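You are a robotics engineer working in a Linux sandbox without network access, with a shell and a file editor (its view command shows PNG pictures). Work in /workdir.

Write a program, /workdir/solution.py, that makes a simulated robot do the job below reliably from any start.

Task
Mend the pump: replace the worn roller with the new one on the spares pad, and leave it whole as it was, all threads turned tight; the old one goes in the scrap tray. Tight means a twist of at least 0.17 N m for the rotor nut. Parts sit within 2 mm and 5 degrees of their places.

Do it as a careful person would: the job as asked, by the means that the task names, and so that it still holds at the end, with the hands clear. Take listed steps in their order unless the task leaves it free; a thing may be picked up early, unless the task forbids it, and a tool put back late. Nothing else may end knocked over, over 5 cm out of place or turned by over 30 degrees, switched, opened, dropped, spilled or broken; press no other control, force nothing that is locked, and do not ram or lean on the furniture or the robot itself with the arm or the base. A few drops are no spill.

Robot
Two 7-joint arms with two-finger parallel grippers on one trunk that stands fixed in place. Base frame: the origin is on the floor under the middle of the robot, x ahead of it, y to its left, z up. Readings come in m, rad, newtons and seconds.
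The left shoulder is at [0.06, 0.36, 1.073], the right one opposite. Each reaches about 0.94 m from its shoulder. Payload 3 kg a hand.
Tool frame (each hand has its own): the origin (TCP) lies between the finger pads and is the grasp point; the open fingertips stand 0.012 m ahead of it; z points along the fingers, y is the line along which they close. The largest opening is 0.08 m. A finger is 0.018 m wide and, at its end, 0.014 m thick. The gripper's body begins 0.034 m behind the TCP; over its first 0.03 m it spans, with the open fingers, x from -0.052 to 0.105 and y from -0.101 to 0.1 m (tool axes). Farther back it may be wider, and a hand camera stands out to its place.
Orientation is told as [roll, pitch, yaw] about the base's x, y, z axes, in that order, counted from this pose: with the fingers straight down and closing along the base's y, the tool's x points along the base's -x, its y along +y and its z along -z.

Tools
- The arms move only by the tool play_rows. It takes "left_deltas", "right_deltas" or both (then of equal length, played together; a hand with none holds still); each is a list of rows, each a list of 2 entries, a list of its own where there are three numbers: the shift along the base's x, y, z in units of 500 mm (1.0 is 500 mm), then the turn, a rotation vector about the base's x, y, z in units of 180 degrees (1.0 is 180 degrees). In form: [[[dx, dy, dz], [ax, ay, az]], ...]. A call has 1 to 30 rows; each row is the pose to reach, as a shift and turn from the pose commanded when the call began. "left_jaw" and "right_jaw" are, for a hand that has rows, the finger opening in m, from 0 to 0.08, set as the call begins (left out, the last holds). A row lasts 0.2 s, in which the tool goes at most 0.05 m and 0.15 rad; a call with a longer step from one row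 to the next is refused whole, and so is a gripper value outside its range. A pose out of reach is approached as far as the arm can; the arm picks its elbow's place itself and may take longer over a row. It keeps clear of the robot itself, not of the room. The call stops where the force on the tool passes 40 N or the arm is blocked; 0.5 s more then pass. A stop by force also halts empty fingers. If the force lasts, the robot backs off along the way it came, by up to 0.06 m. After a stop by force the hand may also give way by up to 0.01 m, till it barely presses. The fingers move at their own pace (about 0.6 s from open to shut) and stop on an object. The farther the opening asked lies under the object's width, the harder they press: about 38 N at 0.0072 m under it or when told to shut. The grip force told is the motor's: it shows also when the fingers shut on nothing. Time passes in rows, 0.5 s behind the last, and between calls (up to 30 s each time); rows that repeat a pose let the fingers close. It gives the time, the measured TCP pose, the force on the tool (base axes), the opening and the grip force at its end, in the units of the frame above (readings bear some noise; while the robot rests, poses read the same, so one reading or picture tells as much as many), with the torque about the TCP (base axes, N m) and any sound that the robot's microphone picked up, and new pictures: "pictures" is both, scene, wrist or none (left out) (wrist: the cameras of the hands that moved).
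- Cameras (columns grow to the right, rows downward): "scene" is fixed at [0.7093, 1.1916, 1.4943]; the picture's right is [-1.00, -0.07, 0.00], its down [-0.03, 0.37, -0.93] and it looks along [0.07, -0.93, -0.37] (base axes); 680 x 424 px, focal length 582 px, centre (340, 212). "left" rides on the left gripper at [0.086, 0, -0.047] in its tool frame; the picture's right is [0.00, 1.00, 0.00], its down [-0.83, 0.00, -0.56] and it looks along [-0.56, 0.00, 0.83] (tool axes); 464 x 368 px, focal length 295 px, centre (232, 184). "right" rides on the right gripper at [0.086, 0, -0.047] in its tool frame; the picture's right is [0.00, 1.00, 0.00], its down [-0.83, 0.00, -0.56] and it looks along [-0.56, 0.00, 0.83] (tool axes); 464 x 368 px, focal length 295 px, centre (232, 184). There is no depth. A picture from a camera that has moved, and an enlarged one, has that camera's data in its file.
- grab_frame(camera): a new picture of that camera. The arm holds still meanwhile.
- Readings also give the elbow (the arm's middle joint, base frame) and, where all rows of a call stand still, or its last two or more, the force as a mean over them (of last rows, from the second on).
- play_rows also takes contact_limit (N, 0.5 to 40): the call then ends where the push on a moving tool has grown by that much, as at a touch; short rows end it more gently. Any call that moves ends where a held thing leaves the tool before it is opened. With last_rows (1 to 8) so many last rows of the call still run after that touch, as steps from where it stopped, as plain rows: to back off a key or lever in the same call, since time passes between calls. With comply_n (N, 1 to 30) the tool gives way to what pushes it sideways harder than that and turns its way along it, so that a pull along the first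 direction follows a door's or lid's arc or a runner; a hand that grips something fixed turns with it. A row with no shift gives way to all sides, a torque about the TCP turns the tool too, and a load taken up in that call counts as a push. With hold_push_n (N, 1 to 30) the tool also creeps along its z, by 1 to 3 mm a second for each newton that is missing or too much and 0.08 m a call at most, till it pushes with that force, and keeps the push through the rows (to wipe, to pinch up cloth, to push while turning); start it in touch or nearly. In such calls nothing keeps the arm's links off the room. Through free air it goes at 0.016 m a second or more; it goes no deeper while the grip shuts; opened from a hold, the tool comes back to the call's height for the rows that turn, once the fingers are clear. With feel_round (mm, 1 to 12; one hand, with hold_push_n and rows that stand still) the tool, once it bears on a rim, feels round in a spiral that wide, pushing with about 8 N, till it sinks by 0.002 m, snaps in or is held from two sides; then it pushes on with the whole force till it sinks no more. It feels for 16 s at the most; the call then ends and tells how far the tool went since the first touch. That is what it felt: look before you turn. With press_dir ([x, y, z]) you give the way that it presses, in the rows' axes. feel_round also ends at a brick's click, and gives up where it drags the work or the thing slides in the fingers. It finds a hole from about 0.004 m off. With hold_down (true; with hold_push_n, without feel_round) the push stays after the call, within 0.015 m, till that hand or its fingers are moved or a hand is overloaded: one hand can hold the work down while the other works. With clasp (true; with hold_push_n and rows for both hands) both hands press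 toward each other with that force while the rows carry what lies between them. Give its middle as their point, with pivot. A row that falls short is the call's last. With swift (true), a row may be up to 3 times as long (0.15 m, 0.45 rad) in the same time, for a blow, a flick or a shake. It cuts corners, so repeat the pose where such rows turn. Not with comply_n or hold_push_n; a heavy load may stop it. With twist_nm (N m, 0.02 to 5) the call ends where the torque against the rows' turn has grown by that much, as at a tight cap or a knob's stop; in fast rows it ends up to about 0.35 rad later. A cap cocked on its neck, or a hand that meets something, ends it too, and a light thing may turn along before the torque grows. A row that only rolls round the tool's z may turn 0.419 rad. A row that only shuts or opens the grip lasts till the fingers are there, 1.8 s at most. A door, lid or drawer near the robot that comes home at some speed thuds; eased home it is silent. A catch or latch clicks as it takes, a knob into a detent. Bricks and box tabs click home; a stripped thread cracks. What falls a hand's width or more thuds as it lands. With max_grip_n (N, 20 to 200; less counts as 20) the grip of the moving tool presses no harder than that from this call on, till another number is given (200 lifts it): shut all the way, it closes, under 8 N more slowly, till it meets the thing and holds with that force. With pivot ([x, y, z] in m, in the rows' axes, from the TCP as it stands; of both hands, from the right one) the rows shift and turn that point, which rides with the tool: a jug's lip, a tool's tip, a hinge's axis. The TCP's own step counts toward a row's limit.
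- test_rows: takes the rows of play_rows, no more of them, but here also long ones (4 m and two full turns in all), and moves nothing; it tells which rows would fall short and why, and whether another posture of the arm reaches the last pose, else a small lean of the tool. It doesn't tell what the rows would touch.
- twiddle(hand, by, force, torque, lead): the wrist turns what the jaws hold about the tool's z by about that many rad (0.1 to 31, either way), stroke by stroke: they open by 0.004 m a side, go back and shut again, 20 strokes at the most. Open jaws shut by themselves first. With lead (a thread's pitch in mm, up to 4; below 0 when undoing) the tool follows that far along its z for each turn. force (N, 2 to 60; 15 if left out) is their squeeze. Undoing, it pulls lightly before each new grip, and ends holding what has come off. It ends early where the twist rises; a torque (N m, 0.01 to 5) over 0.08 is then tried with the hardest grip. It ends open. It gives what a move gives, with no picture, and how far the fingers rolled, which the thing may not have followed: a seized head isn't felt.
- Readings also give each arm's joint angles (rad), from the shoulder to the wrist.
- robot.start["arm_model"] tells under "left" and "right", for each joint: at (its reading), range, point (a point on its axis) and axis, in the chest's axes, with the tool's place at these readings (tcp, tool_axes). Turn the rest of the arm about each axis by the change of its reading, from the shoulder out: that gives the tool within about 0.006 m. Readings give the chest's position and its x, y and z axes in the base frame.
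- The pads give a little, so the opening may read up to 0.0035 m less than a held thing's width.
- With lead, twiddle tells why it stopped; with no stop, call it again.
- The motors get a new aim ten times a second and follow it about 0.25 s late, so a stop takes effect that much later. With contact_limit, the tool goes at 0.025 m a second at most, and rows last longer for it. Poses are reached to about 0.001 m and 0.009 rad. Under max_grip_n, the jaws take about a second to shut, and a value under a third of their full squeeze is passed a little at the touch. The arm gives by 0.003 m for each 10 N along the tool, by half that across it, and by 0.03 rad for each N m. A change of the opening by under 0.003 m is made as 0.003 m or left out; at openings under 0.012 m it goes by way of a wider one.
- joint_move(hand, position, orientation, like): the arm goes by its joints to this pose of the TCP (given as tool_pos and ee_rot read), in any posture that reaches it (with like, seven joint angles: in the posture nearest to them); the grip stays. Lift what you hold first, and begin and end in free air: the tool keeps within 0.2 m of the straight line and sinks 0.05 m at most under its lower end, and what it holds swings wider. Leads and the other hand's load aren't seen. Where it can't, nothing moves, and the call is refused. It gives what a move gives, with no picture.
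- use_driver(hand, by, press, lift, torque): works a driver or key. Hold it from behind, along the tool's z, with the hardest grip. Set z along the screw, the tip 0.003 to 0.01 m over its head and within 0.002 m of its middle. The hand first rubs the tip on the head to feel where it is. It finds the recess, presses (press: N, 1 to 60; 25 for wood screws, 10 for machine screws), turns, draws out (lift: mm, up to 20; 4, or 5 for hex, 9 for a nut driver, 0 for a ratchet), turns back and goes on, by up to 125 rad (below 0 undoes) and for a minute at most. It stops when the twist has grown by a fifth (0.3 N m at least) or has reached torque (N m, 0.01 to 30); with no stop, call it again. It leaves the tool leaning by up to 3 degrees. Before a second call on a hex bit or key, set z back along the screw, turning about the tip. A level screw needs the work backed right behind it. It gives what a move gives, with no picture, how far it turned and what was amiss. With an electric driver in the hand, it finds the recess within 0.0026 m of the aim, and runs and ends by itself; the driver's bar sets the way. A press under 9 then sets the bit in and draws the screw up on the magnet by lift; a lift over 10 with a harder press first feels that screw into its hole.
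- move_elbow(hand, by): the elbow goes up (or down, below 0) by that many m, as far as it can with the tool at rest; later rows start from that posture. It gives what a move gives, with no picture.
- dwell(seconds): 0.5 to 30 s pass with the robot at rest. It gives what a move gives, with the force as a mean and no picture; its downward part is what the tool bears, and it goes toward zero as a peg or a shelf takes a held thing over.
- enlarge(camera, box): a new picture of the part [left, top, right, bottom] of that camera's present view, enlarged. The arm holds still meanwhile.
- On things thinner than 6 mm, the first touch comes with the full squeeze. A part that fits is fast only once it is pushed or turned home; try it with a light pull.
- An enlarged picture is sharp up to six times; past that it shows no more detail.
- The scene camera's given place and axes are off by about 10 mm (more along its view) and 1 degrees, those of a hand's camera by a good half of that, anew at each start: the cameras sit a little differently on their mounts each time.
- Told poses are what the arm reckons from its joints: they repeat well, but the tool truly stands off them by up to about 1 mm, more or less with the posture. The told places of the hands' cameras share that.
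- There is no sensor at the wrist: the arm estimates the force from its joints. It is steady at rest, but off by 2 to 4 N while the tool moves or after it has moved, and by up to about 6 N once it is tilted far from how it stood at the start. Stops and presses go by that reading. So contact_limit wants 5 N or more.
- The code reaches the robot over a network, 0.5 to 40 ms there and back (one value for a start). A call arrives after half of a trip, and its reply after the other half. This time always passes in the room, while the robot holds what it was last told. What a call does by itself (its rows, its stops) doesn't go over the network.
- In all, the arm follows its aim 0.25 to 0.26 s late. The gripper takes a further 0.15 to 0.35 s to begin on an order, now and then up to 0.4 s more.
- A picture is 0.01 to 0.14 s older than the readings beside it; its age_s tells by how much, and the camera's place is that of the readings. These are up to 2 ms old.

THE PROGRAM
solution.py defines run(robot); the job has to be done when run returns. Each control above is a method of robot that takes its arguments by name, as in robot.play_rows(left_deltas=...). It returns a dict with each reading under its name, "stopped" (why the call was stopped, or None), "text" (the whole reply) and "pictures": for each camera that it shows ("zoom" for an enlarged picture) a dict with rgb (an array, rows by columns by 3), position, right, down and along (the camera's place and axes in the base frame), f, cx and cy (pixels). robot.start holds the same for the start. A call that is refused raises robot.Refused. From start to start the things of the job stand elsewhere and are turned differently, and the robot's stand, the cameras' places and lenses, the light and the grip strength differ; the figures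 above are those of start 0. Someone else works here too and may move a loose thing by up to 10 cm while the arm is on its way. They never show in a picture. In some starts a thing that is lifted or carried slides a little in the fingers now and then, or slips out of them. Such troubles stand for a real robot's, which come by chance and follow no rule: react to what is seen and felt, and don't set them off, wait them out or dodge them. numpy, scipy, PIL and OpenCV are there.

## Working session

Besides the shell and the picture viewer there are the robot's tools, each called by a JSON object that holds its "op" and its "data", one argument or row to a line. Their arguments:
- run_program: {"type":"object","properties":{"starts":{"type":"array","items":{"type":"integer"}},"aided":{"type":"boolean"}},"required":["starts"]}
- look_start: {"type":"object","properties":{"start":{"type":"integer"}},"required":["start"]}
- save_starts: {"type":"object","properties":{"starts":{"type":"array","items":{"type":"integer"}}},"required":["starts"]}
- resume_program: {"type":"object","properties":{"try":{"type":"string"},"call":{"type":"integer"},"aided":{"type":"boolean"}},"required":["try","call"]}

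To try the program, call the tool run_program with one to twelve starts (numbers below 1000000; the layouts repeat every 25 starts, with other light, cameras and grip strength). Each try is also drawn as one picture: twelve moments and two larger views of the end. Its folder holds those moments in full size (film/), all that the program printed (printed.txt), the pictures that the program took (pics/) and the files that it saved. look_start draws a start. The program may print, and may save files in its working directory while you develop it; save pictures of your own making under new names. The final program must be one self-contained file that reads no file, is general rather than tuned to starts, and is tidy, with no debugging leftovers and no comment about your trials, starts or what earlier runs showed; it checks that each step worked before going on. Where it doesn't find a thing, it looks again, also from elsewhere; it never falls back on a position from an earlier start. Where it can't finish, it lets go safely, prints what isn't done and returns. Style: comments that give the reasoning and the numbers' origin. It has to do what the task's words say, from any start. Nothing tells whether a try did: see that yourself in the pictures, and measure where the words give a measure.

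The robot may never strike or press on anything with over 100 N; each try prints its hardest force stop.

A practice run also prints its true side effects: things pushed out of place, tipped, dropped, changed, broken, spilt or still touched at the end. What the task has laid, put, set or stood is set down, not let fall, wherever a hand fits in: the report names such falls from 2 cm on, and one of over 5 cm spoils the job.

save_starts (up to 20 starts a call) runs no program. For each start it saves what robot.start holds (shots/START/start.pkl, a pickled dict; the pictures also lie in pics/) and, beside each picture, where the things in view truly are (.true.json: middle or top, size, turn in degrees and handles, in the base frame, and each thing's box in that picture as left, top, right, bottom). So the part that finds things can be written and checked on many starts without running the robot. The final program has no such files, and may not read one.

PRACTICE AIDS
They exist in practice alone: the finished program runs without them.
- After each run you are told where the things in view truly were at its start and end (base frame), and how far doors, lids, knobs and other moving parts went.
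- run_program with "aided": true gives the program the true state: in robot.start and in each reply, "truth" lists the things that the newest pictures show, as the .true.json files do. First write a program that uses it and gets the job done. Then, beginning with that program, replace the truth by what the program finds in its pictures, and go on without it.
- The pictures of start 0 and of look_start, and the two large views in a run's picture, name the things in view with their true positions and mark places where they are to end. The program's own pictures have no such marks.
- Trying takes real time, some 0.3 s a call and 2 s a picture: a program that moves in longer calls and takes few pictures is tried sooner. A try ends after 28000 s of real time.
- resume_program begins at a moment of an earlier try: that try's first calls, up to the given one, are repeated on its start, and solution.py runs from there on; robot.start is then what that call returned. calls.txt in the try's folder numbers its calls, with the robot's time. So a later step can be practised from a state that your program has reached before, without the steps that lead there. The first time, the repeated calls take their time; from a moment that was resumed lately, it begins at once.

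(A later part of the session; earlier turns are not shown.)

```bash
cd /workdir; sed -n 420,880p dev/sol.py
```

```text
    def contrasts(*arguments):
        return np.concatenate([contrast(view, part, *arguments) for view in views], axis=2)

    trials = random.uniform(-1, 1, (700 * len(spread), len(spread)))
    extent = np.max(spread * (1, 1, 1, size, size, size))
    for scatter in len(trials) ** (-1 / len(spread)) * 0.75 ** np.arange(12):
        step, own, length = contrasts(*posed(trials), np.clip(scatter * extent, 0.00025 * len(views), size / 10))
        ranking = np.argsort(-np.sum(length * (own + 0.5) * (step / (step + 0.15) - 0.3), axis=1))
        best = trials[ranking[:len(trials) // 100 + 10]]
        parents, first, second = random.choice(best, (3, 100 * len(spread)))
        trials = np.r_[best, random.normal(parents, scatter / 2) + random.uniform(0, 0.8, (len(parents), 1)) * (first - second)]
    places, turns = posed(best[:5].mean(axis=0, keepdims=True))
    gap = max(0.0003, 1.8 * np.linalg.norm(place - views[0].told_place) / views[0].f)
    (inside, *_), (step, own, length), (outside, *_) = (contrasts(places, turns, gap, offset * gap) for offset in (-3, 0, 3))
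    sharp = length * (step > 1.2 * np.maximum(inside, outside) + 0.01)
    coloured = np.reshape(sharp * (own > 0.3), (len(views), -1)).sum(axis=1) * len(views)
    match = min(sharp.sum(), 3 * coloured.min()) / length.sum()
    if part.colour is PALE:
        body = places[0] + (pivot + 0.6 * (part.rims[..., :3] - pivot)) @ turns[0].T
        match = min(match, *(2 * cv2.remap(view.mask(PALE), np.float32(view.project(body)), None, cv2.INTER_LINEAR).mean()
                             for view in views))
    return Fit(match, np.sum(length * (step / (step + 0.15) - 0.3)), places[0], Rotation.from_matrix(turns[0]))


# ---------------------------------------------------------------- one arm

class Hand:
    def __init__(self, robot, name):
        self.robot, self.name, self.reading = robot, name, robot.start
        self.side = 1 if name == "left" else -1
        model = robot.start["arm_model"][name]
        self.shoulder = np.add(robot.start["chest position"], model["point"][0])
        self.rest = self.shoulder + (0.39, self.side * 0.09, 0.15)
        self.roll_sign = np.sign(model["axis"][6][2])
        self.roll_range = np.sort(self.roll_sign * np.array(model["range"][6]))
        self.aim = self.attitude
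        self.camera = Camera()
        self.trued = False
        self.holding = None
        self.heard = ""

    def read(self, what):
        return np.array(self.reading[f"{self.name}_{what}"])

    @property
    def tcp(self):
        return self.read("tool_pos")

    @property
    def attitude(self):
        return Rotation.from_euler("xyz", self.read("ee_rot"))

    @property
    def yaw(self):
        return lean_and_yaw(self.attitude)[1]

    @property
    def wrist_roll(self):
        return self.roll_sign * self.read("joint angles")[6]

    @property
    def wound_up(self):
        return abs(self.read("joint angles")[[0, 2]]).max() > 1.4

    def spare_reach(self, points, attitudes=about_z(0)):
        along, across = np.split(attitudes.inv().apply(points - self.shoulder)[..., ::-1], [1], axis=-1)
        return ARM_LENGTH - np.hypot(along[..., 0] + HAND_LENGTH, np.linalg.norm(across, axis=-1) - WRIST_OFFSET)

    def roll_for(self, points, attitudes):
        wrist = points + attitudes.apply(UP * HAND_LENGTH) - self.shoulder
        forearm = attitudes.inv().apply(towards(np.arctan2(wrist[..., 1], wrist[..., 0])) - 0.4 * UP)
        return -np.arctan2(forearm[..., 1], forearm[..., 0])

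    def reaches(self, points, attitudes):
        off_centre = abs(wrap(self.roll_for(points, attitudes) - self.roll_range.mean()))
        return (self.spare_reach(points, attitudes) > 0.002) & (off_centre < np.ptp(self.roll_range) / 2 - 0.35)

    def within_reach(self, point, attitude):
        axis = np.cross(point - self.shoulder, UP)
        for lean in np.arange(0, 0.9, 0.01):
            leant = Rotation.from_rotvec(lean * axis / np.linalg.norm(axis)) * attitude
            if self.spare_reach(point, leant) > 0:
                return leant
        raise Mishap("a place is out of the arm's reach")

    def play(self, rows, jaw=None, **options):
        options[f"{self.name}_deltas"] = [[list(shift / 0.5), list(turn / np.pi)] for shift, turn in rows]
        if jaw is not None:
            options[f"{self.name}_jaw"] = jaw
        self.reading = self.robot.play_rows(**options)
        self.heard += str(self.reading.get("heard"))
        stopped = self.reading["stopped"] or ""
        if self.holding and ("left the tool" in stopped or self.read("finger_gap") < self.holding.width - 0.008):
            raise Slipped(f"the {self.holding.name} slipped out of the fingers")
        return stopped

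    def go(self, point, attitude, step, **options):
        self.aim = self.aim if attitude is None else attitude
        end = self.within_reach(point, self.aim)
        end_lean, end_yaw = lean_and_yaw(end)
        for _ in range(8):
            lean, yaw = lean_and_yaw(self.attitude)
            *_, forearm, bend, _ = self.read("joint angles")
            middle = self.roll_range.mean() - self.wrist_roll - self.roll_sign * forearm * np.cos(bend)
            roll = middle + wrap(self.roll_for(point, end) - self.roll_for(self.tcp, self.attitude) - middle)
            shift, tip, turn = point - self.tcp, end_lean - lean, roll + wrap(end_yaw - yaw - roll)
            count = 1 + int(max(np.linalg.norm(shift) / step, (abs(turn) + np.linalg.norm(tip)) / 0.14))
            rows = []
            for share in np.arange(1, min(count, 26) + 1) / count:
                between = Rotation.from_rotvec(lean + share * tip) * about_z(yaw + share * turn)
                rows.append((share * shift, (between * self.attitude.inv()).as_rotvec()))
            stopped = self.play(rows, **options)
            if stopped or len(rows) == count:
                return stopped
        return "the arm makes no headway"

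    def move(self, point, attitude=None, jaw=None, **options):
        stopped = self.go(point, attitude, 0.02 if self.holding else 0.04, jaw=jaw, **options)
        if stopped:
            raise Bumped(stopped)

    def settle(self, point, attitude=None):
        for _ in range(3):
            self.move(point, attitude, contact_limit=12)
            if np.linalg.norm(self.tcp - point) < 0.0005:
                break
        if np.linalg.norm(self.tcp - point) > 0.002 or (self.attitude * self.aim.inv()).magnitude() > 0.06:
            raise Bumped("the arm fell short of its pose")

    def feel_to(self, point, force=7):
        return bool(self.go(point, None, 0.0015, contact_limit=force))

    def shift(self, rise, count=1, **options):
        return self.play([(UP * rise * (i + 1) / count, 0 * UP) for i in range(count)], **options)

    def press(self, force, **options):
        self.shift(0, 8, hold_push_n=force, **options)

    def set_jaws(self, opening):
        self.shift(0, 2, jaw=opening)

    def roll(self, angle, rise, step=0.4, **options):
        count = 1 + int(abs(angle) / step)
        stopped = self.play([(UP * rise * share, UP * angle * share) for share in np.arange(1, count + 1) / count], **options)
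        self.aim = about_z(self.yaw)
        return stopped

    def look(self):
        self.whole_view = View(self.robot.grab_frame(camera=self.name)["pictures"][self.name], self.camera)
        self.whole_attitude, self.whole_tcp = self.attitude, self.tcp
        return self.whole_view

    def look_at(self, point, radius):
        point = self.whole_tcp + (self.whole_attitude * self.attitude.inv()).apply(point - self.tcp)
        view = self.whole_view
        size = np.array(view.grey.shape[::-1])
        share = np.clip(2 * view.f * radius / np.linalg.norm(point - view.told_place) / size[1], 1 / 6, 0.9)
        corner = np.clip(view.project(point) - share * size / 2, 0, (1 - share) * size)
        box = [int(edge) for edge in (*corner, *(corner + share * size))]
        return View(self.robot.enlarge(camera=self.name, box=box)["pictures"]["zoom"], self.camera)


def hand_outline(width):
    points = [(x, y, z) for x, z in ((-0.04, 0.034), (-0.02, 0.034), (0, 0.034), (0.02, 0.034), (0.036, 0.034), (0.051, 0.043))
              for y in np.linspace(-0.101, 0.101, 15)]
    points += [(x, y, z) for x, z in ((-0.055, 0.035), (-0.07, 0.036), (-0.085, 0.044), (-0.099, 0.052), (-0.118, 0.09))
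               for y in (-0.03, -0.01, 0.01, 0.03)]
    points += [(*(0.055 * towards(angle))[:2], z) for angle in np.arange(8) * np.pi / 4 for z in (0.08, 0.12, 0.16, 0.2, 0.24)]
    points += [(x, side * ((width + JAW_MARGIN) / 2 + y), z) for x in (-0.009, 0, 0.009) for side in (1, -1)
               for y, z in ((-0.004, -FINGERTIP), (0.005, -FINGERTIP), (0.014, -FINGERTIP), (0.02, 0.01), (0.026, 0.025))]
    return np.array(points)


# ---------------------------------------------------------------- the job

YAWS = np.radians(np.arange(-180, 180, 10))
SURVEY = [(-0.09, 0.30, 0.26, 0), (-0.03, 0.26, 0.21, 1.2), (-0.03, 0.26, 0.21, -1.2),
          (-0.03, 0.26, 0.21, 0), (0.0, 0.14, 0.28, 0), (-0.11, 0.08, 0.26, 0)]


class Job:
    def __init__(self, robot):
        self.robot = robot
        self.hands = [Hand(robot, "left"), Hand(robot, "right")]
        self.hand = self.pump_hand = self.grip = self.stray = self.lost = None
        self.bench = USUAL_BENCH
        self.guard = Part("guard", KNOB_RIMS, radius=0.063, height=0.104, seat=0.050, entry=TRACK_TOP,
                          diameter=0.028, grip_height=0.097, colour=BLACK, blob=(0.093, (0, 0.011), (0.026, 0.032)))
        self.nut = Part("rotor nut", NUT_RIMS, radius=0.0125, height=0.014, seat=0.107, entry=SHAFT_TOP, tumbles=True,
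                        diameter=0.025, grip_height=0.014, colour=BRASS, blob=(0.012, (0.005, 0.011), (0.017, 0.023)))
        self.plate = Part("rotor plate", PLATE_RIMS, radius=0.041, height=0.016, seat=0.091, entry=SHAFT_TOP, keyed=True,
                          diameter=0.026, grip_height=0.019, colour=BLUE, blob=(0.005, (0, 0.026), (0.044, 0.052)))
        roller = dict(rims=ROLLER_RIMS, radius=0.0105, height=0.028, seat=0.063, entry=PIN_TOP, tumbles=True,
                      diameter=0.021, grip_height=0.027)
        self.worn = Part("worn roller", colour=BROWN, blob=(0.018, (0, 0.009), (0.022, 0.028)), **roller)
        self.new = Part("new roller", colour=PALE, blob=(0.029, (0.005, 0.009), (0, 0.002), (0.012, 0.017)), **roller)
        self.rotor = Part("rotor", ROTOR_RIMS, radius=0.039, height=0.034, seat=0.063, keyed=True,
                          colour=PALE, blob=(0.008, (0, 0.032), (0.046, 0.058)))
        self.parts = [self.guard, self.nut, self.plate, self.worn, self.new]
        self.fitted = [self.worn, self.plate, self.nut, self.guard]
        self.engaged = THREAD_TURNS
        self.bumps, self.missed_at = [], np.zeros(3)

    # ------------------------------------------------------------ getting about

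    def at(self, place, height):
        return np.r_[place[:2], self.bench + height]

    def use(self, hand):
        if self.hand not in (None, hand):
            self.withdraw(self.hand)
        self.hand = hand

    def pump_hands(self):
        spare = [hand.spare_reach(self.at(self.rotor.place, 0.16)) for hand in self.hands]
        return [hand for hand, reach in zip(self.hands, spare) if reach >= min(max(spare), 0.01)]

    def choose_hand(self, place, hands=None):
        point = self.at(place, 0.06)
        self.use(max(hands or self.hands, key=lambda hand: min(hand.spare_reach(point), 0.02) + 0.005 * (hand is self.hand)))

    def withdraw(self, hand):
        hand.move(np.r_[hand.tcp[:2], max(hand.tcp[2], self.bench + 0.2)])
        hand.move(hand.rest, about_z(0), jaw=None if hand.holding else 0.08)
        if hand.wound_up:
            print("UNWIND", hand.read("joint angles"))  #DEV
            with suppress(self.robot.Refused):
                hand.reading = self.robot.joint_move(hand=hand.name, position=list(hand.rest), orientation=[0, 0, 0],
                                                     like=list(self.robot.start[f"{hand.name}_joint angles"]))

    def safe_level(self):
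        held = self.hand.holding
        tallest = max([self.bench + SHAFT_TOP + (self.lost.height if self.lost else 0)]
                      + [part.top for part in self.parts if part is not held])
        hanging = held.grip_height + (0 if self.grip.straight else held.radius / 2) if held else 0
        return tallest + 0.014 + max(hanging, FINGERTIP + 0.005)

    def rise(self):
        if self.hand.tcp[2] < self.safe_level() - 0.003:
            self.hand.move(np.r_[self.hand.tcp[:2], self.safe_level()])

    def travel(self, point, attitude, jaw=None):
        self.rise()
        if self.hand.wound_up:
            self.withdraw(self.hand)
        self.hand.move(np.r_[point[:2], max(point[2], self.safe_level())], attitude, jaw)
        if point[2] < self.safe_level():
            self.hand.move(point, contact_limit=12)

    def look_from(self, point, yaw=0.0):
        self.travel(point, about_z(yaw), jaw=0.08)
        return self.hand.look()

    # ------------------------------------------------------------ the first look round

    def find_pump(self):
        grid, level = Grid((0.7, 0), (0.7, 1.3), 0.004), self.bench + self.plate.seat
        views = [View(self.robot.start["pictures"][hand.name], hand.camera) for hand in self.hands]
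        for aside in (0.2, 0.4, None):
            score = pump_likeness(views, grid, level)
            if score.max() > 0.07:
                return self.place_pump(grid.peak(score), 0.0)
            if aside is None:
                raise Stuck("the pump is not in sight")
            for hand in self.hands:
                hand.move(self.at((0.58, hand.side * aside), 0.35), about_z(0))
            views = [hand.look() for hand in self.hands]

    def place_pump(self, middle, yaw):
        self.rotor.place, self.rotor.attitude = self.at(middle, self.rotor.seat), about_z(yaw)
        for part in self.fitted:
            part.place, part.attitude = self.seat_of(part), self.rotor.attitude

    def seat_of(self, part):
        offset = self.rotor.attitude.apply(PINS[0]) if part in (self.worn, self.new) else 0
        return self.at(self.rotor.place + offset, part.seat + (part is self.nut) * (THREAD_TURNS - self.engaged) * PITCH)

    def look_round(self, hand):
        self.use(hand)
        return [self.look_from(self.at(self.origin + (ahead, hand.side * aside, 0), height), yaw)
                for ahead, aside, height, yaw in SURVEY]

    def survey(self):
        self.find_pump()
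        self.origin = pump = self.rotor.place
        self.hands.sort(key=lambda hand: hand.spare_reach(pump))
        self.hand = self.hands[1]
        self.first_views = {hand: self.look_round(hand) for hand in self.hands}

        def calibrate_both():
            for hand, views in self.first_views.items():
                if not calibrate(views, Grid(pump + (0, hand.side * 0.22, 0), (0.42, 0.52), 0.001), self.bench):
                    raise Stuck(f"the {hand.name} camera shows too little of the bench to be calibrated")

        calibrate_both()
        views, near = sum(self.first_views.values(), []), Grid(pump, (0.2, 0.2), 0.002)
        self.place_pump(near.peak(pump_likeness(views, near, self.bench + self.plate.seat + 0.005)), 0.0)
        self.map_bench(views)
        self.measure_pump(true_up=False)
        self.bench = self.gauge(self.guard, 0.025) - self.guard.seat - self.guard.height
        calibrate_both()
        self.place_pump(self.rotor.place, 0.0)
        self.new.place = next(iter(self.candidates(self.new, views, {})), self.at(pump, 0))
        for part in (self.guard, self.plate, self.nut):
            part.spot = self.plan_parking(part)[0]

    def map_bench(self, views):
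        self.grid = grid = Grid(self.rotor.place + (0.03, 0, 0), (0.56, 1.1), 0.0012)
        self.places = grid.places()
        self.tray = coloured_patch(views, grid, self.bench + 0.6 * TRAY_RIM, RED)
        self.pad = coloured_patch(views, grid, self.bench + PAD_TOP, GREEN)
        bare = bare_bench(views, grid, self.bench)
        known = bare | self.tray | self.pad | (np.abs(self.places - self.rotor.place[:2]).max(axis=2) < 0.1)
        self.table = grid.room(~(cv2.morphologyEx(np.uint8(known), cv2.MORPH_CLOSE, grid.disc(0.025)) > 0)) > 0.012
        self.bare = bare & self.table
        self.surroundings = 1.4 * np.maximum(grid.room(self.table) - 0.006, 0) * (self.places[..., 0] > self.rotor.place[0] - 0.08)

    def find_tray(self):
        for _ in range(4):
            if self.tray.any():
                middle = self.tray_middle()
                self.choose_hand(middle)
                views = [self.look_from(self.at(middle + (-0.06, aside, 0), 0.22)) for aside in (0, self.hand.side * 0.06)]
            else:
                middle, views = None, self.look_round(self.hands[0]) + self.look_round(self.hands[1])
            self.tray = coloured_patch(views, self.grid, self.bench + 0.6 * TRAY_RIM, RED)
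            self.tray &= self.tray.sum() * self.grid.cell ** 2 > 0.002
            if middle is not None and self.tray.any() and distance(middle, self.tray_middle()) < 0.015:
                return
        raise Stuck("the scrap tray is not to be found")

    def tray_middle(self):
        return self.at(np.mean(self.places[self.tray], axis=0), TRAY_FLOOR)

    # ------------------------------------------------------------ room for the hand

    def heights(self, without, planned=False):
        tray = self.tray * np.where(self.grid.room(~self.tray) < 0.008, TRAY_RIM, TRAY_FLOOR)
        squared = about_z(wrap(self.rotor.yaw, THIRD)).as_matrix()[:2, :2]
        along, across = np.moveaxis((self.places - self.rotor.place[:2]) @ squared, 2, 0)
        radii = np.hypot(along, across)
        shapes = [((abs(along) < 0.075) & (abs(across) < 0.075), self.guard.seat), (radii < 0.06, self.rotor.seat),
                  ((abs(along + 0.08) < 0.011) & (abs(abs(across) - 0.043) < 0.008), 0.04),
                  ((abs(radii - 0.047) < 0.007) & (along > -0.6 * radii), TRACK_TOP), (radii < 0.0055, SHAFT_TOP)]
        shapes += [(distance(self.places, self.rotor.place + pin) < radius, PIN_TOP)
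                   for pin, radius in zip(self.rotor.attitude.apply(PINS), (0.003, self.new.radius, self.new.radius))]
        for part in self.parts:
            if part is not without:
                radius = max(part.radius, distance(part.place, part.middle) + 0.5 * part.radius)
                shapes.append((distance(self.places, part.middle) < radius, part.top - self.bench))
                if planned and part.spot is not None:
                    shapes.append((distance(self.places, part.spot) < part.radius, part.height + PAD_TOP))
        return np.max([self.surroundings, tray, self.pad * PAD_TOP] + [inside * top for inside, top in shapes], axis=0)

    def best_pose(self, part, points, attitudes, costs, width=None):
        costs = np.where(self.hand.reaches(points, attitudes), costs, np.inf)
        for point, attitude in self.bumps:
            alike = abs((attitude.inv() * attitudes).as_matrix()[:, 1, 1]) > 0.8
            costs += 0.6 * (alike & (np.linalg.norm(points - point, axis=1) < 0.06))
        heights, outline = self.heights(part), hand_outline(width or part.width)
        outline = np.r_[outline, outline + UP * STAND_OFF]
        maps = [(self.bench + self.grid.swell(heights, margin), price)
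                for margin, price in ((0.002, np.inf), (0.005, 0.2), (0.009, 0.1), (0.016, 0.1))]
        least, best = np.inf, None
        for batch in np.array_split(np.argsort(costs), 1 + len(costs) // 1000):
            if costs[batch[0]] >= least:
                break
            hands = points[batch, None] + outline @ attitudes[batch].as_matrix().transpose(0, 2, 1)
            totals = costs[batch] + sum(np.where((hands[..., 2] < self.grid.read(tops, hands) + 0.0005).any(axis=1), price, 0)
                                        for tops, price in maps)
            if totals.min() < least:
                least, best = totals.min(), batch[totals.argmin()]
        if best is None:
            raise Crowded(part)
        print(f"P {part.name} {np.round(points[best], 3)} {np.round(attitudes[best].as_euler('ZYX', degrees=True))} cost {costs[best]:.2f} {least:.2f}")  #DEV
        return best

    def plan_grip(self, part):
        slant = 180 if part.tumbles else 90 if part.keyed and not part.face_down else 35
        headings = np.pi / 6 + np.arange(6) * np.pi / 3 if part.face_down else YAWS - part.yaw
        yaws, slants, backs = pairings(headings, np.radians(np.arange(-slant, slant + 1, 5)), PAD_MIDDLE + np.arange(4) * 0.0017)
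        if part.face_down:
            pads = PINS[abs(towards(yaws + np.pi / 2) @ PINS.T).argmax(axis=1)] / 4 + 0.005 * UP
        else:
            pads = np.outer(part.grip_height - PAD_MIDDLE + 0.005 * part.keyed * abs(np.sin(slants)), UP)
        pitches = slants + np.pi * part.face_down
        attitudes = part.attitude * about_z(yaws) * Rotation.from_euler("y", pitches[:, None])
        wrists = attitudes.apply(UP)
        points = part.place + part.attitude.apply(pads) + backs[:, None] * wrists
        costs = (abs(slants) + 0.3 * (slants != 0) + 40 * backs + 0.02 * attitudes.magnitude()
                 + np.where(wrists[:, 2] < 0.5, np.inf, 0))
        best = self.best_pose(part, points, attitudes, costs)
        return points[best], attitudes[best]

    def plan_rest(self, part, spots):
        yaws, pitches = pairings(YAWS, np.radians(np.arange(-60, 61, 5)))
        attitudes = Rotation.from_euler("ZY", np.c_[yaws, pitches])
        axes = (attitudes * self.grip.attitude).apply(UP)
        tilts = np.arccos(np.clip(abs(axes[:, 2]) if part in (self.worn, self.new) else axes[:, 2], -1, 1))
        upright = tilts < (0.6 if part is self.nut else 0.4)
        lying = part.tumbles & (abs(tilts - np.pi / 2) < 0.27)
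        costs = 0.02 * abs(yaws) + np.select([upright, lying, tilts > np.pi - 0.1],
                                             [2 * tilts, 1.8 + 0.3 * axes[:, 0] + 2 * abs(axes[:, 2]), 4], np.inf)
        i, j = pairings(np.arange(len(spots)), np.flatnonzero(np.isfinite(costs)))
        middles = spots[i] + UP * part.half_height(axes[j])[:, None]
        room_ahead = self.grid.read(self.grid.room(self.heights(part) > 0.03), middles + 0.08 * axes[j])
        costs = costs[j] + 30 * distance(spots[i], spots[0]) + 15 * lying[j] * np.maximum(0.08 - room_ahead, 0)
        best = self.best_pose(part, middles - attitudes[j].apply(self.grip.middle), attitudes[j], costs)
        return spots[i[best]], attitudes[j[best]]

    def plan_parking(self, part):
        heights, grid = self.heights(part, planned=True), self.grid
        spots = []
        for floor, ground, margin in ((0, self.bare, part.radius + 0.008), (PAD_TOP, self.pad, max(0.025, 0.7 * part.radius))):
            fits = (grid.room(~ground) > margin) & (grid.room(heights > floor + 0.001) > part.radius + 0.008)
            spots.append(np.insert(self.places[::7, ::7][fits[::7, ::7]], 2, self.bench + floor, axis=1))
        spots = np.concatenate(spots)
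        if not len(spots):
            raise Stuck(f"there is no room on the bench for the {part.name}")
        others = [other.spot if other in self.fitted else other.place for other in self.parts if other is not part]
        others = [place for place in others if place is not None] + [self.tray_middle()] * bool(self.tray.any())
        apart = part.radius + (0.13 if part is self.guard else 0.06)
        costs = (distance(spots, self.rotor.place)
                 + 1.0 * (np.max([hand.spare_reach(spots + UP * (part.height + 0.04)) for hand in self.pump_hands()], axis=0) < 0.005)
                 + 4 * np.maximum(0.07 - grid.read(grid.room(~self.table), spots), 0)
                 + 5 * sum(np.maximum(apart - distance(spots, place), 0) for place in others))
        if self.hand.holding and not self.grip.straight:
            costs += 4 * np.maximum(0.13 - grid.read(grid.room(heights > 0.03), spots), 0)
        i, yaws = pairings(np.arange(len(spots)), YAWS)
        best = self.best_pose(part, spots[i] + UP * part.grip_height, about_z(yaws), costs[i] + 0.02 * abs(yaws))
        return spots[np.argsort(distance(spots, spots[i[best]]))[:200]]

    # ------------------------------------------------------------ finding parts

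    def view_point(self, part):
        return np.r_[part.middle[:2], max(part.top + 0.055, self.safe_level())]

    def close_up(self, part, doubt):
        reach = np.abs(part.rims[..., :2]).max()
        return self.hand.look_at(part.place + part.axis * part.rims[..., 2].mean(), reach + doubt + 0.012)

    def measure(self, part, doubt):
        doubts = (doubt, doubt, 0, 0, 0, 0.15 * part.keyed)
        match, _, place, attitude = fit([self.close_up(part, doubt)], part, part.place, part.attitude, doubts)
        print(f"M {part.name} {np.round(place, 4)} d{np.round((place - part.place)[:2] * 1000, 1)} yaw {lean_and_yaw(attitude)[1]:.3f} q{match:.2f}")  #DEV
        if match >= MATCH:
            part.place, part.attitude = place, attitude
        return match >= MATCH

    def examine(self, part):
        x, y, _ = self.rotor.place - part.middle
        heading = np.clip(np.arctan2(y, x), -1.2, 1.2) * (0.06 < np.hypot(x, y) < 0.14)
        point = self.view_point(part)
        inward = (self.hand.shoulder - point) / distance(self.hand.shoulder, point) * (1, 1, 0)
        point += inward * np.clip(-self.hand.spare_reach(point), 0, 0.07)
        views = []
        for yaw in (0.8, -0.8):
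            self.travel(point, about_z(heading + yaw), jaw=0.08)
            views.append(self.close_up(part, 0.018))
        return self.recognise(part, views)
```

```bash
cd /workdir; sed -n 880,1336p dev/sol.py
```

```text
    def likely_poses(self, part, views):
        level, spin, pivot = about_z(part.yaw), THIRD / 2 * part.keyed, part.rims[..., 2].mean() * UP
        guesses = [(level, 0), (level, 0.55)]
        if part not in (self.guard, self.rotor):
            guesses += [(Rotation.from_euler("ZY", (heading, 1.4)), 0.45) for heading in np.arange(4) * np.pi / 4]
        for attitude, tilt in guesses:
            start = part.place + part.attitude.apply(pivot) - attitude.apply(pivot)
            *_, place, attitude = fit(views, part, start, attitude, (0.016, 0.016, 0.016, tilt, tilt, spin))
            twins = [(place, attitude), (place + 2 * attitude.apply(pivot), attitude * FLIP)]
            twins = [fit(views, part, *pose, (0.004, 0.004, 0.004, tilt / 3, tilt / 3, spin / 4))
                     for pose in twins[:2 if part in (self.nut, self.plate) else 1]]
            *_, place, attitude = max(twins, key=lambda twin: twin.evidence)
            self.last_log.append("/".join(f"{100 * t.match:.0f}:{t.evidence:.0f}" for t in twins))  #DEV
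            yield max(twin.match for twin in twins), tilt > 0, place, attitude

    def recognise(self, part, views):
        heights = self.heights(part)
        support = self.grid.swell(heights * self.table, part.radius + 0.004)
        best = MATCH + 0.05, None, None
        self.last_log = []  #DEV
        for match, tilted, place, attitude in self.likely_poses(part, views):
            middle = place + attitude.apply(UP) * part.height / 2
            foot = middle[2] - part.half_height(attitude.apply(UP)) - self.bench
            sunk = (place + attitude.apply(part.rims[:, 0, :3]))[:, 2].min() < self.bench - 0.007
            match -= 0.06 * tilted + 0.3 * (sunk or foot > self.grid.read(support, middle) + 0.006)
            if match > best[0]:
                floor = self.grid.read(heights, middle)
                best = match, middle + UP * (floor - foot) * (not tilted and abs(floor - foot) < 0.006), attitude
            if best[0] > 0.72:
                break
        match, middle, attitude = best
        print(f"E {part.name}", *self.last_log, middle is not None and (np.round(middle, 4), np.round(attitude.apply(UP), 2)))  #DEV
        if middle is None:
            return False
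        if part is self.new:
            if np.linalg.norm(self.rotor.middle + self.rotor.attitude.apply(PINS[1:]) - middle, axis=1).min() < 0.015:
                return False
        if part in (self.worn, self.new) and attitude.apply(UP) @ (2 * UP + self.hand.shoulder - middle) < 0:
            attitude = attitude * FLIP
        part.put(middle, attitude)
        return True

    def candidates(self, part, views, earlier):
        grid = Grid(self.origin + (0.03, 0, 0), (0.5, 1.0), 0.0015)
        places = grid.places()
        spare = np.max([hand.spare_reach(np.insert(places, 2, self.bench + 0.1, axis=2).reshape(-1, 3)) for hand in self.hands], axis=0)
        allowed = self.grid.read(self.grid.room(self.table) < 0.04, places) & (spare.reshape(grid.shape) > -0.1)
        feet = self.bench + np.array([0, 0.015, 0.03, 0.05, 0.063, 0.08, 0.095, 0.11])
        scores = [likeness(views, grid, part, foot) for foot in feet]
        if part is self.new:
            for other in self.parts[:-1]:
                allowed &= distance(places, other.middle) > other.radius + 0.005
            allowed &= distance(places[:, :, None], self.rotor.place + self.rotor.attitude.apply(PINS[1:])).min(axis=2) > 0.012
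        if earlier and part is self.new:
            feet = np.r_[feet, self.bench, self.bench + 0.05]
            scores += [2 * novelty(earlier, grid, foot + part.radius) for foot in feet[-2:]]
        floor = self.bench + self.grid.read(self.grid.swell(self.heights(part) * self.table, part.radius), places)
        scores = np.array([score * (allowed & (score > 0.2) & (foot < floor + 0.02)) for score, foot in zip(scores, feet)])
        if part is self.lost and not earlier:
            scores /= 1 + distance(places, part.place) / 0.2
        found = []
        while len(found) < 5 and scores.any():
            found.append(np.r_[grid.peak(scores.max(axis=0)), feet[scores.max(axis=(1, 2)).argmax()]])
            print(f"C {part.name} {np.round(found[-1], 3)} {scores.max():.2f}")  #DEV
            scores[:, distance(places, found[-1]) < 0.025] = 0
        return found

    def search(self, part):
        self.lost, last = part, part.place
        views = [self.look_from(self.at(last - (0.05, 0, 0), 0.3), yaw) for yaw in (-1, 0, 1)]
        earlier, tried = {}, []
        for hand in (None, *sorted(self.hands, key=lambda hand: hand.side * (self.origin[1] - last[1]))):
            if hand:
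                earlier.update(zip(self.look_round(hand), self.first_views[hand]))
            for place in self.candidates(part, views + list(earlier), earlier) + [self.seat_of(part), last]:
                if all(np.linalg.norm(place - other) > 0.012 for other in tried):
                    tried.append(place)
                    part.place, part.attitude = place, about_z(part.yaw)
                    self.choose_hand(place)
                    if self.examine(part):
                        self.lost = None
                        return
        part.place = last
        raise Stuck(f"the {part.name} is not to be found")

    def measure_pump(self, true_up=True):
        hand = self.hand
        top = next((part for part in (self.guard, self.nut, self.plate) if part in self.fitted), self.rotor)
        yaw, places = wrap(self.rotor.yaw, THIRD), []
        for turn in [np.pi] * (true_up and not hand.trued) + [0]:
            self.travel(self.view_point(top), about_z(yaw + turn), jaw=0.08)
            if not self.measure(top, 0.014):
                if not self.examine(top):
                    self.search(top)
                self.place_pump(top.place, (top if top.keyed else self.rotor).yaw)
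                raise Mishap("the pump is not quite where it was")
            places.append(top.place)
        if len(places) == 2:
            error = (hand.whole_attitude * hand.attitude.inv()).apply(places[0] - places[1]) / 2
            print("true", np.round(error * 1000, 2))  #DEV
            hand.camera.mount[:3] += hand.whole_view.told_axes.inv().apply(error)
            hand.trued = True
        self.place_pump(np.mean(places, axis=0), (top if top.keyed else self.rotor).yaw)
        self.pump_hand = hand

    # ------------------------------------------------------------ handling parts

    def gauge(self, part, doubt=0.012, force=10):
        hand, top = self.hand, part.place + UP * (part.height + FINGERTIP)
        self.travel(top + UP * doubt, hand.aim, jaw=0.012)
        if hand.feel_to(top - UP * doubt):
            hand.press(force)
        level = hand.tcp[2] - FINGERTIP
        print(f"G {part.name} {level:.4f} {hand.reading.get('heard')}")  #DEV
        hand.move(top + UP * doubt)
        return level

    def close_on(self, part, opening=0.0):
        hand = self.hand
        hand.set_jaws(opening)
        if not (part.width - 0.004 < hand.read("finger_gap") < part.width + 0.003 and hand.read("finger_force") > 5):
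            print("gap", hand.read("finger_gap"), hand.read("finger_force"))  #DEV
            self.release(part)
            raise Mishap(f"the fingers missed the {part.name}")

    def release(self, part):
        self.hand.holding = None
        self.hand.set_jaws(part.width + JAW_MARGIN)

    def pick(self, part):
        if part not in self.fitted:
            if self.hand.spare_reach(part.place + UP * part.grip_height) < -0.02:
                self.choose_hand(part.place)
            if part is self.lost or not self.examine(part):
                self.search(part)
        hand = self.hand
        if part is self.nut and distance(part.place, self.rotor.place) < 0.004:
            return self.unscrew()
        if part in self.fitted:
            point, attitude = part.place + UP * part.grip_height, about_z(wrap(self.rotor.yaw, np.pi))
        else:
            point, attitude = self.plan_grip(part)
        back, offset = attitude.apply(UP), point - part.place
        self.travel(point + back * STAND_OFF, attitude, jaw=part.width + JAW_MARGIN)
        if not self.measure(part, 0.005) and np.linalg.norm(part.middle - self.missed_at) > 0.003:
            self.missed_at = part.middle
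            raise Mishap(f"the {part.name} is no longer where it was")
        point = part.place + offset
        hand.settle(point + back * (FINGERTIP + 0.011))
        if hand.feel_to(point, force=10) and np.linalg.norm(hand.tcp - point) > 0.003:
            raise Bumped(f"the fingers met something at the {part.name}")
        self.close_on(part)
        self.take(part, point)

    def take(self, part, point):
        hand = self.hand
        hand.holding = part
        self.grip = Grip(hand.aim.inv().apply(part.middle - point), hand.aim.inv() * part.attitude)
        if part is self.stray:
            self.stray = None
        if part in self.fitted:
            self.fitted.remove(part)
            hand.move(self.at(hand.tcp, part.entry + 0.004 + part.grip_height))
        self.rise()

    def set_down(self, part, spots):
        spot, attitude = self.plan_rest(part, spots)
        hand, resting = self.hand, attitude * self.grip.attitude
        middle = spot + UP * part.half_height(resting.apply(UP))
        point = middle - attitude.apply(self.grip.middle)
        self.travel(point + UP * 0.018, attitude)
        hand.feel_to(point - UP * 0.008)
        if hand.tcp[2] > point[2] + 0.013:
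            raise Bumped(f"the {part.name} did not come to rest where it should")
        if resting.apply(UP)[2] > 0.9:
            middle, resting = spot + UP * part.height / 2, about_z(lean_and_yaw(resting)[1])
        part.put(middle, resting)
        part.spot = None
        self.release(part)
        self.rise()

    def hand_over(self, part):
        giver, taker = sorted(self.hands, key=lambda hand: hand is not self.hand)
        meeting, facing = self.at((self.rotor.place[0] - 0.15, 0), 0.32), Rotation.from_euler("x", -giver.side * np.pi / 2)
        giver.move(np.r_[giver.tcp[:2], meeting[2]])
        giver.move(meeting, facing)
        giver.settle(meeting)
        middle, attitude = meeting + facing.apply(self.grip.middle), facing * self.grip.attitude
        axis = attitude.apply(UP)
        point = middle + axis * (part.grip_height - part.height / 2)
        crosswise = Rotation.from_euler("ZYZ", (np.arctan2(axis[1], axis[0]), np.pi / 2, np.pi))
        taker.move(point + axis * 0.07, crosswise, jaw=part.diameter + JAW_MARGIN)
        taker.settle(point + axis * 0.025)
        taker.feel_to(point, force=10)
        self.hand, giver.holding = taker, None
        part.put(middle, attitude)
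        self.take(part, point)
        try:
            taker.set_jaws(0)
        finally:
            giver.set_jaws(0.08)
            giver.move(meeting - axis * 0.06)
            self.withdraw(giver)

    def park(self, part):
        if part.face_down:
            self.hand_over(part)
        self.set_down(part, self.plan_parking(part))

    def twist_in_hand(self, part):
        hand, attitude = self.hand, self.hand.attitude * self.grip.attitude
        place = hand.tcp - UP * part.grip_height
        match, _, _, fitted = fit([hand.look_at(place, 0.05)], part, place, attitude, (0.004, 0.004, 0.007, 0, 0, 0.2))
        print(f"H {np.degrees(lean_and_yaw(attitude.inv() * fitted)[1]):.1f} {np.round((_ - place) * 1000, 1)} q{match:.2f}")  #DEV
        return wrap(lean_and_yaw(fitted if match >= MATCH else attitude)[1] - hand.yaw)

    def lower_onto_pump(self, part, attitude):
        hand, seated = self.hand, self.seat_of(part) + UP * (part.height / 2 - self.grip.middle[2])
        above = seated + UP * (part.entry + self.bench - self.seat_of(part)[2] + 0.01)
        self.travel(above, attitude)
        if part.keyed:
            attitude = about_z(hand.yaw + wrap(self.rotor.yaw - self.twist_in_hand(part) - hand.yaw, THIRD))
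        hand.settle(above, attitude)
        for _ in range(3):
            if not hand.feel_to(seated - UP * 0.006):
                raise Mishap(f"the {part.name} met nothing at its seat")
            touched = hand.tcp[2]
            if part is not self.nut or touched > seated[2] + 0.003:
                hand.press(12)
            print(f"L {part.name} {(touched - seated[2]) * 1000:.1f} {(hand.tcp[2] - seated[2]) * 1000:.1f}")  #DEV
            if hand.tcp[2] < seated[2] + 0.002 or hand.tcp[2] > touched - 0.001:
                break
        if hand.tcp[2] > seated[2] + 0.01 and part is self.new:
            hand.press(12, feel_round=3)
            print("FEEL", hand.reading["stopped"], hand.tcp - seated)  #DEV
        if hand.tcp[2] > seated[2] + 0.01:
            raise Mishap(f"the {part.name} stopped {(hand.tcp[2] - seated[2]) * 1000:.0f} mm short of its seat")

    def let_go_on_pump(self, part):
        self.release(part)
        self.fitted.append(part)
        self.place_pump(self.rotor.place, self.rotor.yaw)

    def check_seated(self, part):
        hand = self.hand
        proud = self.gauge(part, force=30 if part is self.guard else 10) - self.bench - part.seat - part.height
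        if part is self.guard:
            fault = abs(proud) > (0.0018 if "snap" in hand.heard else 0.0005)
        else:
            fault = abs(proud) > 0.0018
        if part is self.new and not fault:
            self.measure_pump()
            fault = not self.measure(part, 0.004) or distance(part.place, self.seat_of(part)) > 0.003
        if fault:
            self.fitted.remove(part)
            self.stray, part.place = part, part.place + UP * proud
            raise Mishap(f"the {part.name} is not home on its seat")

    # ------------------------------------------------------------ the nut's thread

    def comes_free(self):
        start = self.hand.tcp[2]
        self.hand.shift(0.003, 2)
        free = self.hand.tcp[2] - start > 0.0015
        print(f"pull {(self.hand.tcp[2] - start) * 1000:.1f} {self.hand.read('wrist_force')[2]}")  #DEV
        self.hand.shift(-0.003, 2)
        return free

    def grip_nut(self, roll, opening=0.0):
        hand, nut = self.hand, self.nut
        nut.place, nut.attitude = self.seat_of(nut), about_z(0)
        point = nut.place + UP * nut.grip_height
        if np.linalg.norm(hand.tcp - point) > 0.008:
            self.travel(point + UP * (FINGERTIP + 0.008), about_z(0), jaw=nut.width + JAW_MARGIN)
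            hand.move(point, contact_limit=10)
        hand.roll(roll - hand.wrist_roll, 0)
        hand.settle(point)
        self.close_on(nut, opening)
        return point

    def unscrew(self):
        low, high = self.hand.roll_range + (0.2, -0.2)
        for _ in range(2 * THREAD_TURNS + 3):
            point = self.grip_nut(low)
            turns = min((high - low) / (2 * np.pi), self.engaged)
            self.hand.roll(high - low, turns * PITCH)
            self.engaged -= turns
            if self.engaged <= 0 and self.comes_free():
                return self.take(self.nut, point)
            self.release(self.nut)
        raise Stuck("the rotor nut does not come off")

    def start_thread(self):
        hand, nut = self.hand, self.nut
        low, high = hand.roll_range + (0.2, -0.2)
        self.engaged = 0
        self.travel(self.at(self.rotor.place, 0.16), about_z(0))
        self.lower_onto_pump(nut, about_z(hand.yaw + high - hand.wrist_roll))
        hand.shift(-0.001)
        turns = (high - low) / (2 * np.pi)
        hand.roll(low - high, -turns * PITCH)
        if self.comes_free():
            raise Mishap("the rotor nut did not take the thread")
        self.engaged = turns
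        self.let_go_on_pump(nut)

    def tighten(self):
        hand, nut = self.hand, self.nut
        low, high = hand.roll_range + (0.2, -0.2)
        while self.engaged < THREAD_TURNS - 0.6:
            turns = min((high - low) / (2 * np.pi), THREAD_TURNS - 0.5 - self.engaged)
            self.grip_nut(high, nut.width - 0.004)
            hand.roll(-2 * np.pi * turns, -turns * PITCH)
            self.release(nut)
            self.engaged += turns
        resisted = False
        for _ in range(24):
            self.grip_nut((low + high) / 2 + 0.7)
            before = hand.wrist_roll
            stopped = hand.roll(-1.45, 0, step=0.05, twist_nm=0.25)
            turned = before - hand.wrist_roll
            print(f"T {turned:.2f} {stopped[:60]} f{hand.read('finger_force')} {hand.read('torque')[2]}")  #DEV
            self.release(nut)
            self.engaged = min(self.engaged + turned / (2 * np.pi), THREAD_TURNS)
            if resisted and stopped and turned < 0.25:
                return
            resisted = bool(stopped)
        raise Mishap("the rotor nut does not come tight")

    # ------------------------------------------------------------ the steps

    def take_off(self, part):
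        if part in self.fitted:
            self.choose_hand(self.rotor.place, self.pump_hands())
            self.measure_pump()
            self.pick(part)
            self.park(part)

    def spot_worn_roller(self):
        view, grid = self.look_from(self.at(self.rotor.place - (0.03, 0, 0), 0.2)), Grid(self.rotor.place, (0.16, 0.16), 0.001)
        wear = grid.read(likeness([view], grid, self.worn, self.worn.place[2]), self.rotor.place + self.rotor.attitude.apply(PINS))
        print("W", np.round(wear, 2))  #DEV
        self.place_pump(self.rotor.place, self.rotor.yaw + THIRD * wear.argmax())

    def scrap_worn(self):
        worn = self.worn
        self.find_tray()
        if worn in self.fitted:
            self.choose_hand(self.tray_middle(), self.pump_hands())
            self.measure_pump()
            self.spot_worn_roller()
        self.pick(worn)
        self.set_down(worn, self.tray_middle()[None])
        self.find_tray()
        if not (self.examine(worn) and self.grid.read(self.grid.room(~self.tray), worn.middle) > 0.008):
            raise Mishap("the worn roller is not in the scrap tray")

    def put_on(self, part):
        if part not in self.fitted:
            self.choose_hand(part.place, self.pump_hands())
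            self.measure_pump()
            self.pick(part)
            if not (self.grip.straight and self.hand is self.pump_hand):
                raise Mishap(f"the {part.name} has to be set down and taken squarely")
            self.hand.heard = ""
            if part is self.nut:
                self.start_thread()
            else:
                yaw = wrap(self.rotor.yaw, np.pi)
                if not part.tumbles:
                    yaw = wrap(self.rotor.yaw, THIRD) - lean_and_yaw(self.grip.attitude)[1]
                    if not self.hand.reaches(self.seat_of(part) + UP * part.grip_height, about_z(yaw)):
                        yaw = wrap(yaw, THIRD)
                self.lower_onto_pump(part, about_z(yaw))
                self.let_go_on_pump(part)
        if part is self.nut:
            self.tighten()
        self.check_seated(part)

    def drag_clear(self, part):
        room = self.grid.room((self.heights(part) > part.middle[2] - self.bench) | ~self.table)
        way = max(0.04 * towards(YAWS), key=lambda way: self.grid.read(room, part.middle + np.outer((0.2, 0.5, 1), way)).sum())
        yaws, pitches = pairings(YAWS, np.radians(np.arange(-40, 41, 10)))
        attitudes = Rotation.from_euler("ZY", np.c_[yaws, pitches])
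        points = np.r_[part.middle[:2], part.top] + FINGERTIP * attitudes.apply(UP)
        best = self.best_pose(part, points, attitudes, abs(pitches) + 0.02 * abs(yaws), width=0.002)
        self.travel(points[best] + UP * 0.015, attitudes[best], jaw=0.012)
        self.hand.feel_to(points[best] - UP * 0.015)
        self.hand.go(self.hand.tcp + way, None, 0.004, contact_limit=12)
        self.rise()
        part.place = part.place + way * 0.7

    def recover(self, mishap):
        hand = self.hand
        if isinstance(mishap, Bumped):
            self.bumps.append((hand.tcp, hand.attitude))
        if isinstance(mishap, Slipped):
            self.stray = self.lost = part = hand.holding
            self.release(part)
            part.place, part.attitude = self.at(hand.tcp, 0), about_z(0 if part.face_down else part.yaw)
        self.rise()
        if isinstance(mishap, Crowded) and not hand.holding:
            self.drag_clear(mishap.part)
        if self.stray and not self.hand.holding:
            self.pick(self.stray)
        if self.hand.holding:
            self.park(self.hand.holding)

    def attempt(self, step, *arguments):
        mishap = None
        for _ in range(12):
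            try:
                if mishap:
                    self.recover(mishap)
                return step(*arguments)
            except Mishap as error:
                print(f"Trying again: {error}.")
                mishap = error
        raise Stuck(str(mishap))

    def stand_clear(self):
        hand = self.hand or self.hands[0]
        try:
            if hand.holding:
                hand.go(self.at(hand.tcp, 0), None, 0.005, contact_limit=7)
                self.release(hand.holding)
            self.withdraw(hand)
        except (Mishap, self.robot.Refused) as reason:
            hand.holding = None
            print(f"The hand could not be drawn back: {reason}.")

    def steps(self):
        return [("find the pump and the things round it", self.survey),
                ("take the guard off", self.take_off, self.guard),
                ("undo the rotor nut", self.take_off, self.nut),
                ("take the rotor plate off", self.take_off, self.plate),
                ("put the worn roller in the scrap tray", self.scrap_worn),
                ("fit the new roller", self.put_on, self.new),
                ("refit the rotor plate", self.put_on, self.plate),
                ("refit and tighten the rotor nut", self.put_on, self.nut),
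                ("refit the guard", self.put_on, self.guard)]


def run(robot):
    job = Job(robot)
    robot.job = job  #DEV
    steps = job.steps()
    try:
        while steps:
            robot.tag = steps[0][0]  #DEV
            job.attempt(*steps[0][1:])
            steps.pop(0)
        print("The pump is mended.")
    except (Stuck, robot.Refused) as reason:
        print(f"Stopped: {reason}. Not done: {'; '.join(step[0] for step in steps)}.")
    job.stand_clear()
```

```bash
cd /workdir; ls; ls dev; cat dev/lg.sh dev/calls.py dev/replay.py dev/mk.sh; ls tries* 2>/dev/null | tail -5
```

```text
dev
pics
runs
shots
solution.py
start0
calls.py
dm.py
e1.py
e2.py
e3.py
e4.py
e5.py
e6.py
e7.py
e8.py
ed.py
edges.py
h.py
harvest.py
hv
hvlib.py
inh.py
ins.py
lay.py
lg.sh
lib.py
m.png
m13.pkl
m_scene0.png
m_scene1.png
m_w0.png
m_w1.png
m_w2.png
mk.sh
mont.py
mounts.pkl
rec.py
replay.py
slips.py
sol.py
sol_a.py
sol_b.py
sol_v1.py
src
sum.sh
sv_cache.py
t1.py
t2.py
t3.py
t_b.py
t_b0.py
t_b2.py
t_c.py
t_cal.py
t_cal2.py
t_coarse.py
t_col.py
t_dim.py
t_dim2.py
t_dis.py
t_ex.py
t_fit.py
t_ih.py
t_in.py
t_l.py
t_l2.py
t_map.py
t_nut.py
t_p.py
t_q.py
t_q2.py
t_room.py
t_room2.py
t_sv.py
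t_sv2.py
t_sv3.py
t_tray.py
t_v.py
t_v2.py
t_v3.py
tw.py
vis0.py
#!/bin/bash
# compact log from the last drop/slip on: dev/lg.sh RUN [from-call] [lines]
f=runs/$1/log.txt; a=${2:-$(grep -E "DROP|slipped" $f | tail -1 | awk '{print $1-1}')}; echo "== $1"
awk -v a=${a:-0} '$1>=a' $f | awk '$3=="C"{if($1==c)next; c=$1} {print}' | sed -E 's/ +/ /g; s/array\(//g; s/^ ?([0-9]+) [0-9.]+/\1/; s/Trying again/!!/; s/0\.([0-9]{2}) /.\1 /g' | cut -c1-135 | head -${3:-16}
import pickle,sys,numpy as np
def show(run,a,b):
    D=pickle.load(open(f'runs/{run}/data.pkl','rb'))
    for i,l in enumerate(D['log']):
        if not a<=i+1<=b: continue
        r=l['rep']; k=l['args']; h='left' if 'left_deltas' in k or k.get('hand')=='left' else 'right'
        if l['call'] in('enlarge','grab_frame'): print(i+1,l['call'],l.get('said','')); continue
        o={x:(round(y,4) if isinstance(y,float) else y) for x,y in k.items() if 'deltas' not in x and y is not None}
        print(i+1,'%.1f'%r['t'],h[0],np.round(r[h+'_tool_pos'],4).tolist(),np.round(r[h+'_ee_rot'],3).tolist(),'F',np.round(r[h+'_wrist_force']).astype(int).tolist(),'Tz',r[h+'_torque'][2],'g',r[h+'_finger_gap'],round(r[h+'_finger_force']),list(o.values()),(r['stopped'] or '')[26:75],r.get('heard',''))
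if __name__=='__main__': show(sys.argv[1],int(sys.argv[2]),int(sys.argv[3]))
"""replay a recorded run into the current sol.py up to call n; returns the job"""
import sys,pickle,numpy as np; sys.path.insert(0,'/workdir/dev')
import sol
class End(BaseException): pass
def replay(run,n=None,quiet=True):
    D=pickle.load(open(f'/workdir/runs/{run}/data.pkl','rb')); L=D['log'][:n]
    class R:
        start=D['start']; i=0
        class Refused(Exception): pass
        def __getattr__(s,name):
            def f(**k):
                if s.i>=len(L): raise End()
                l=L[s.i]; s.i+=1; assert l['call']==name,(s.i,l['call'],name); return l['rep']
            return f
    r=R()
    if quiet: sol.print=lambda *a:None
    try: sol.run(r)
    except End: pass
    J=r.job; J.robot=None
    for h in J.hands: h.robot=None
    sol.print=print
    return J
if __name__=='__main__':
    for a in sys.argv[1:]:
        run,n=a.split(':'); J=replay(run,int(n)); J.first_views=None; pickle.dump(J,open(f'/tmp/J_{run}.pk','wb'))
#!/bin/bash
cd /workdir
if [ "$1" = final ]; then grep -v '#DEV' dev/sol.py > solution.py; else cat dev/sol.py dev/rec.py | sed "s/^SAB=None/SAB=${1:-None}/" > solution.py; fi
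python3 -c "import solution"
```

```bash
cd /workdir; dev/lg.sh 030_179 0 200 | cut -c1-220
```

```text
== 030_179awk: fatal: cannot open file `runs/030_179/log.txt' for reading: No such file or directory
```

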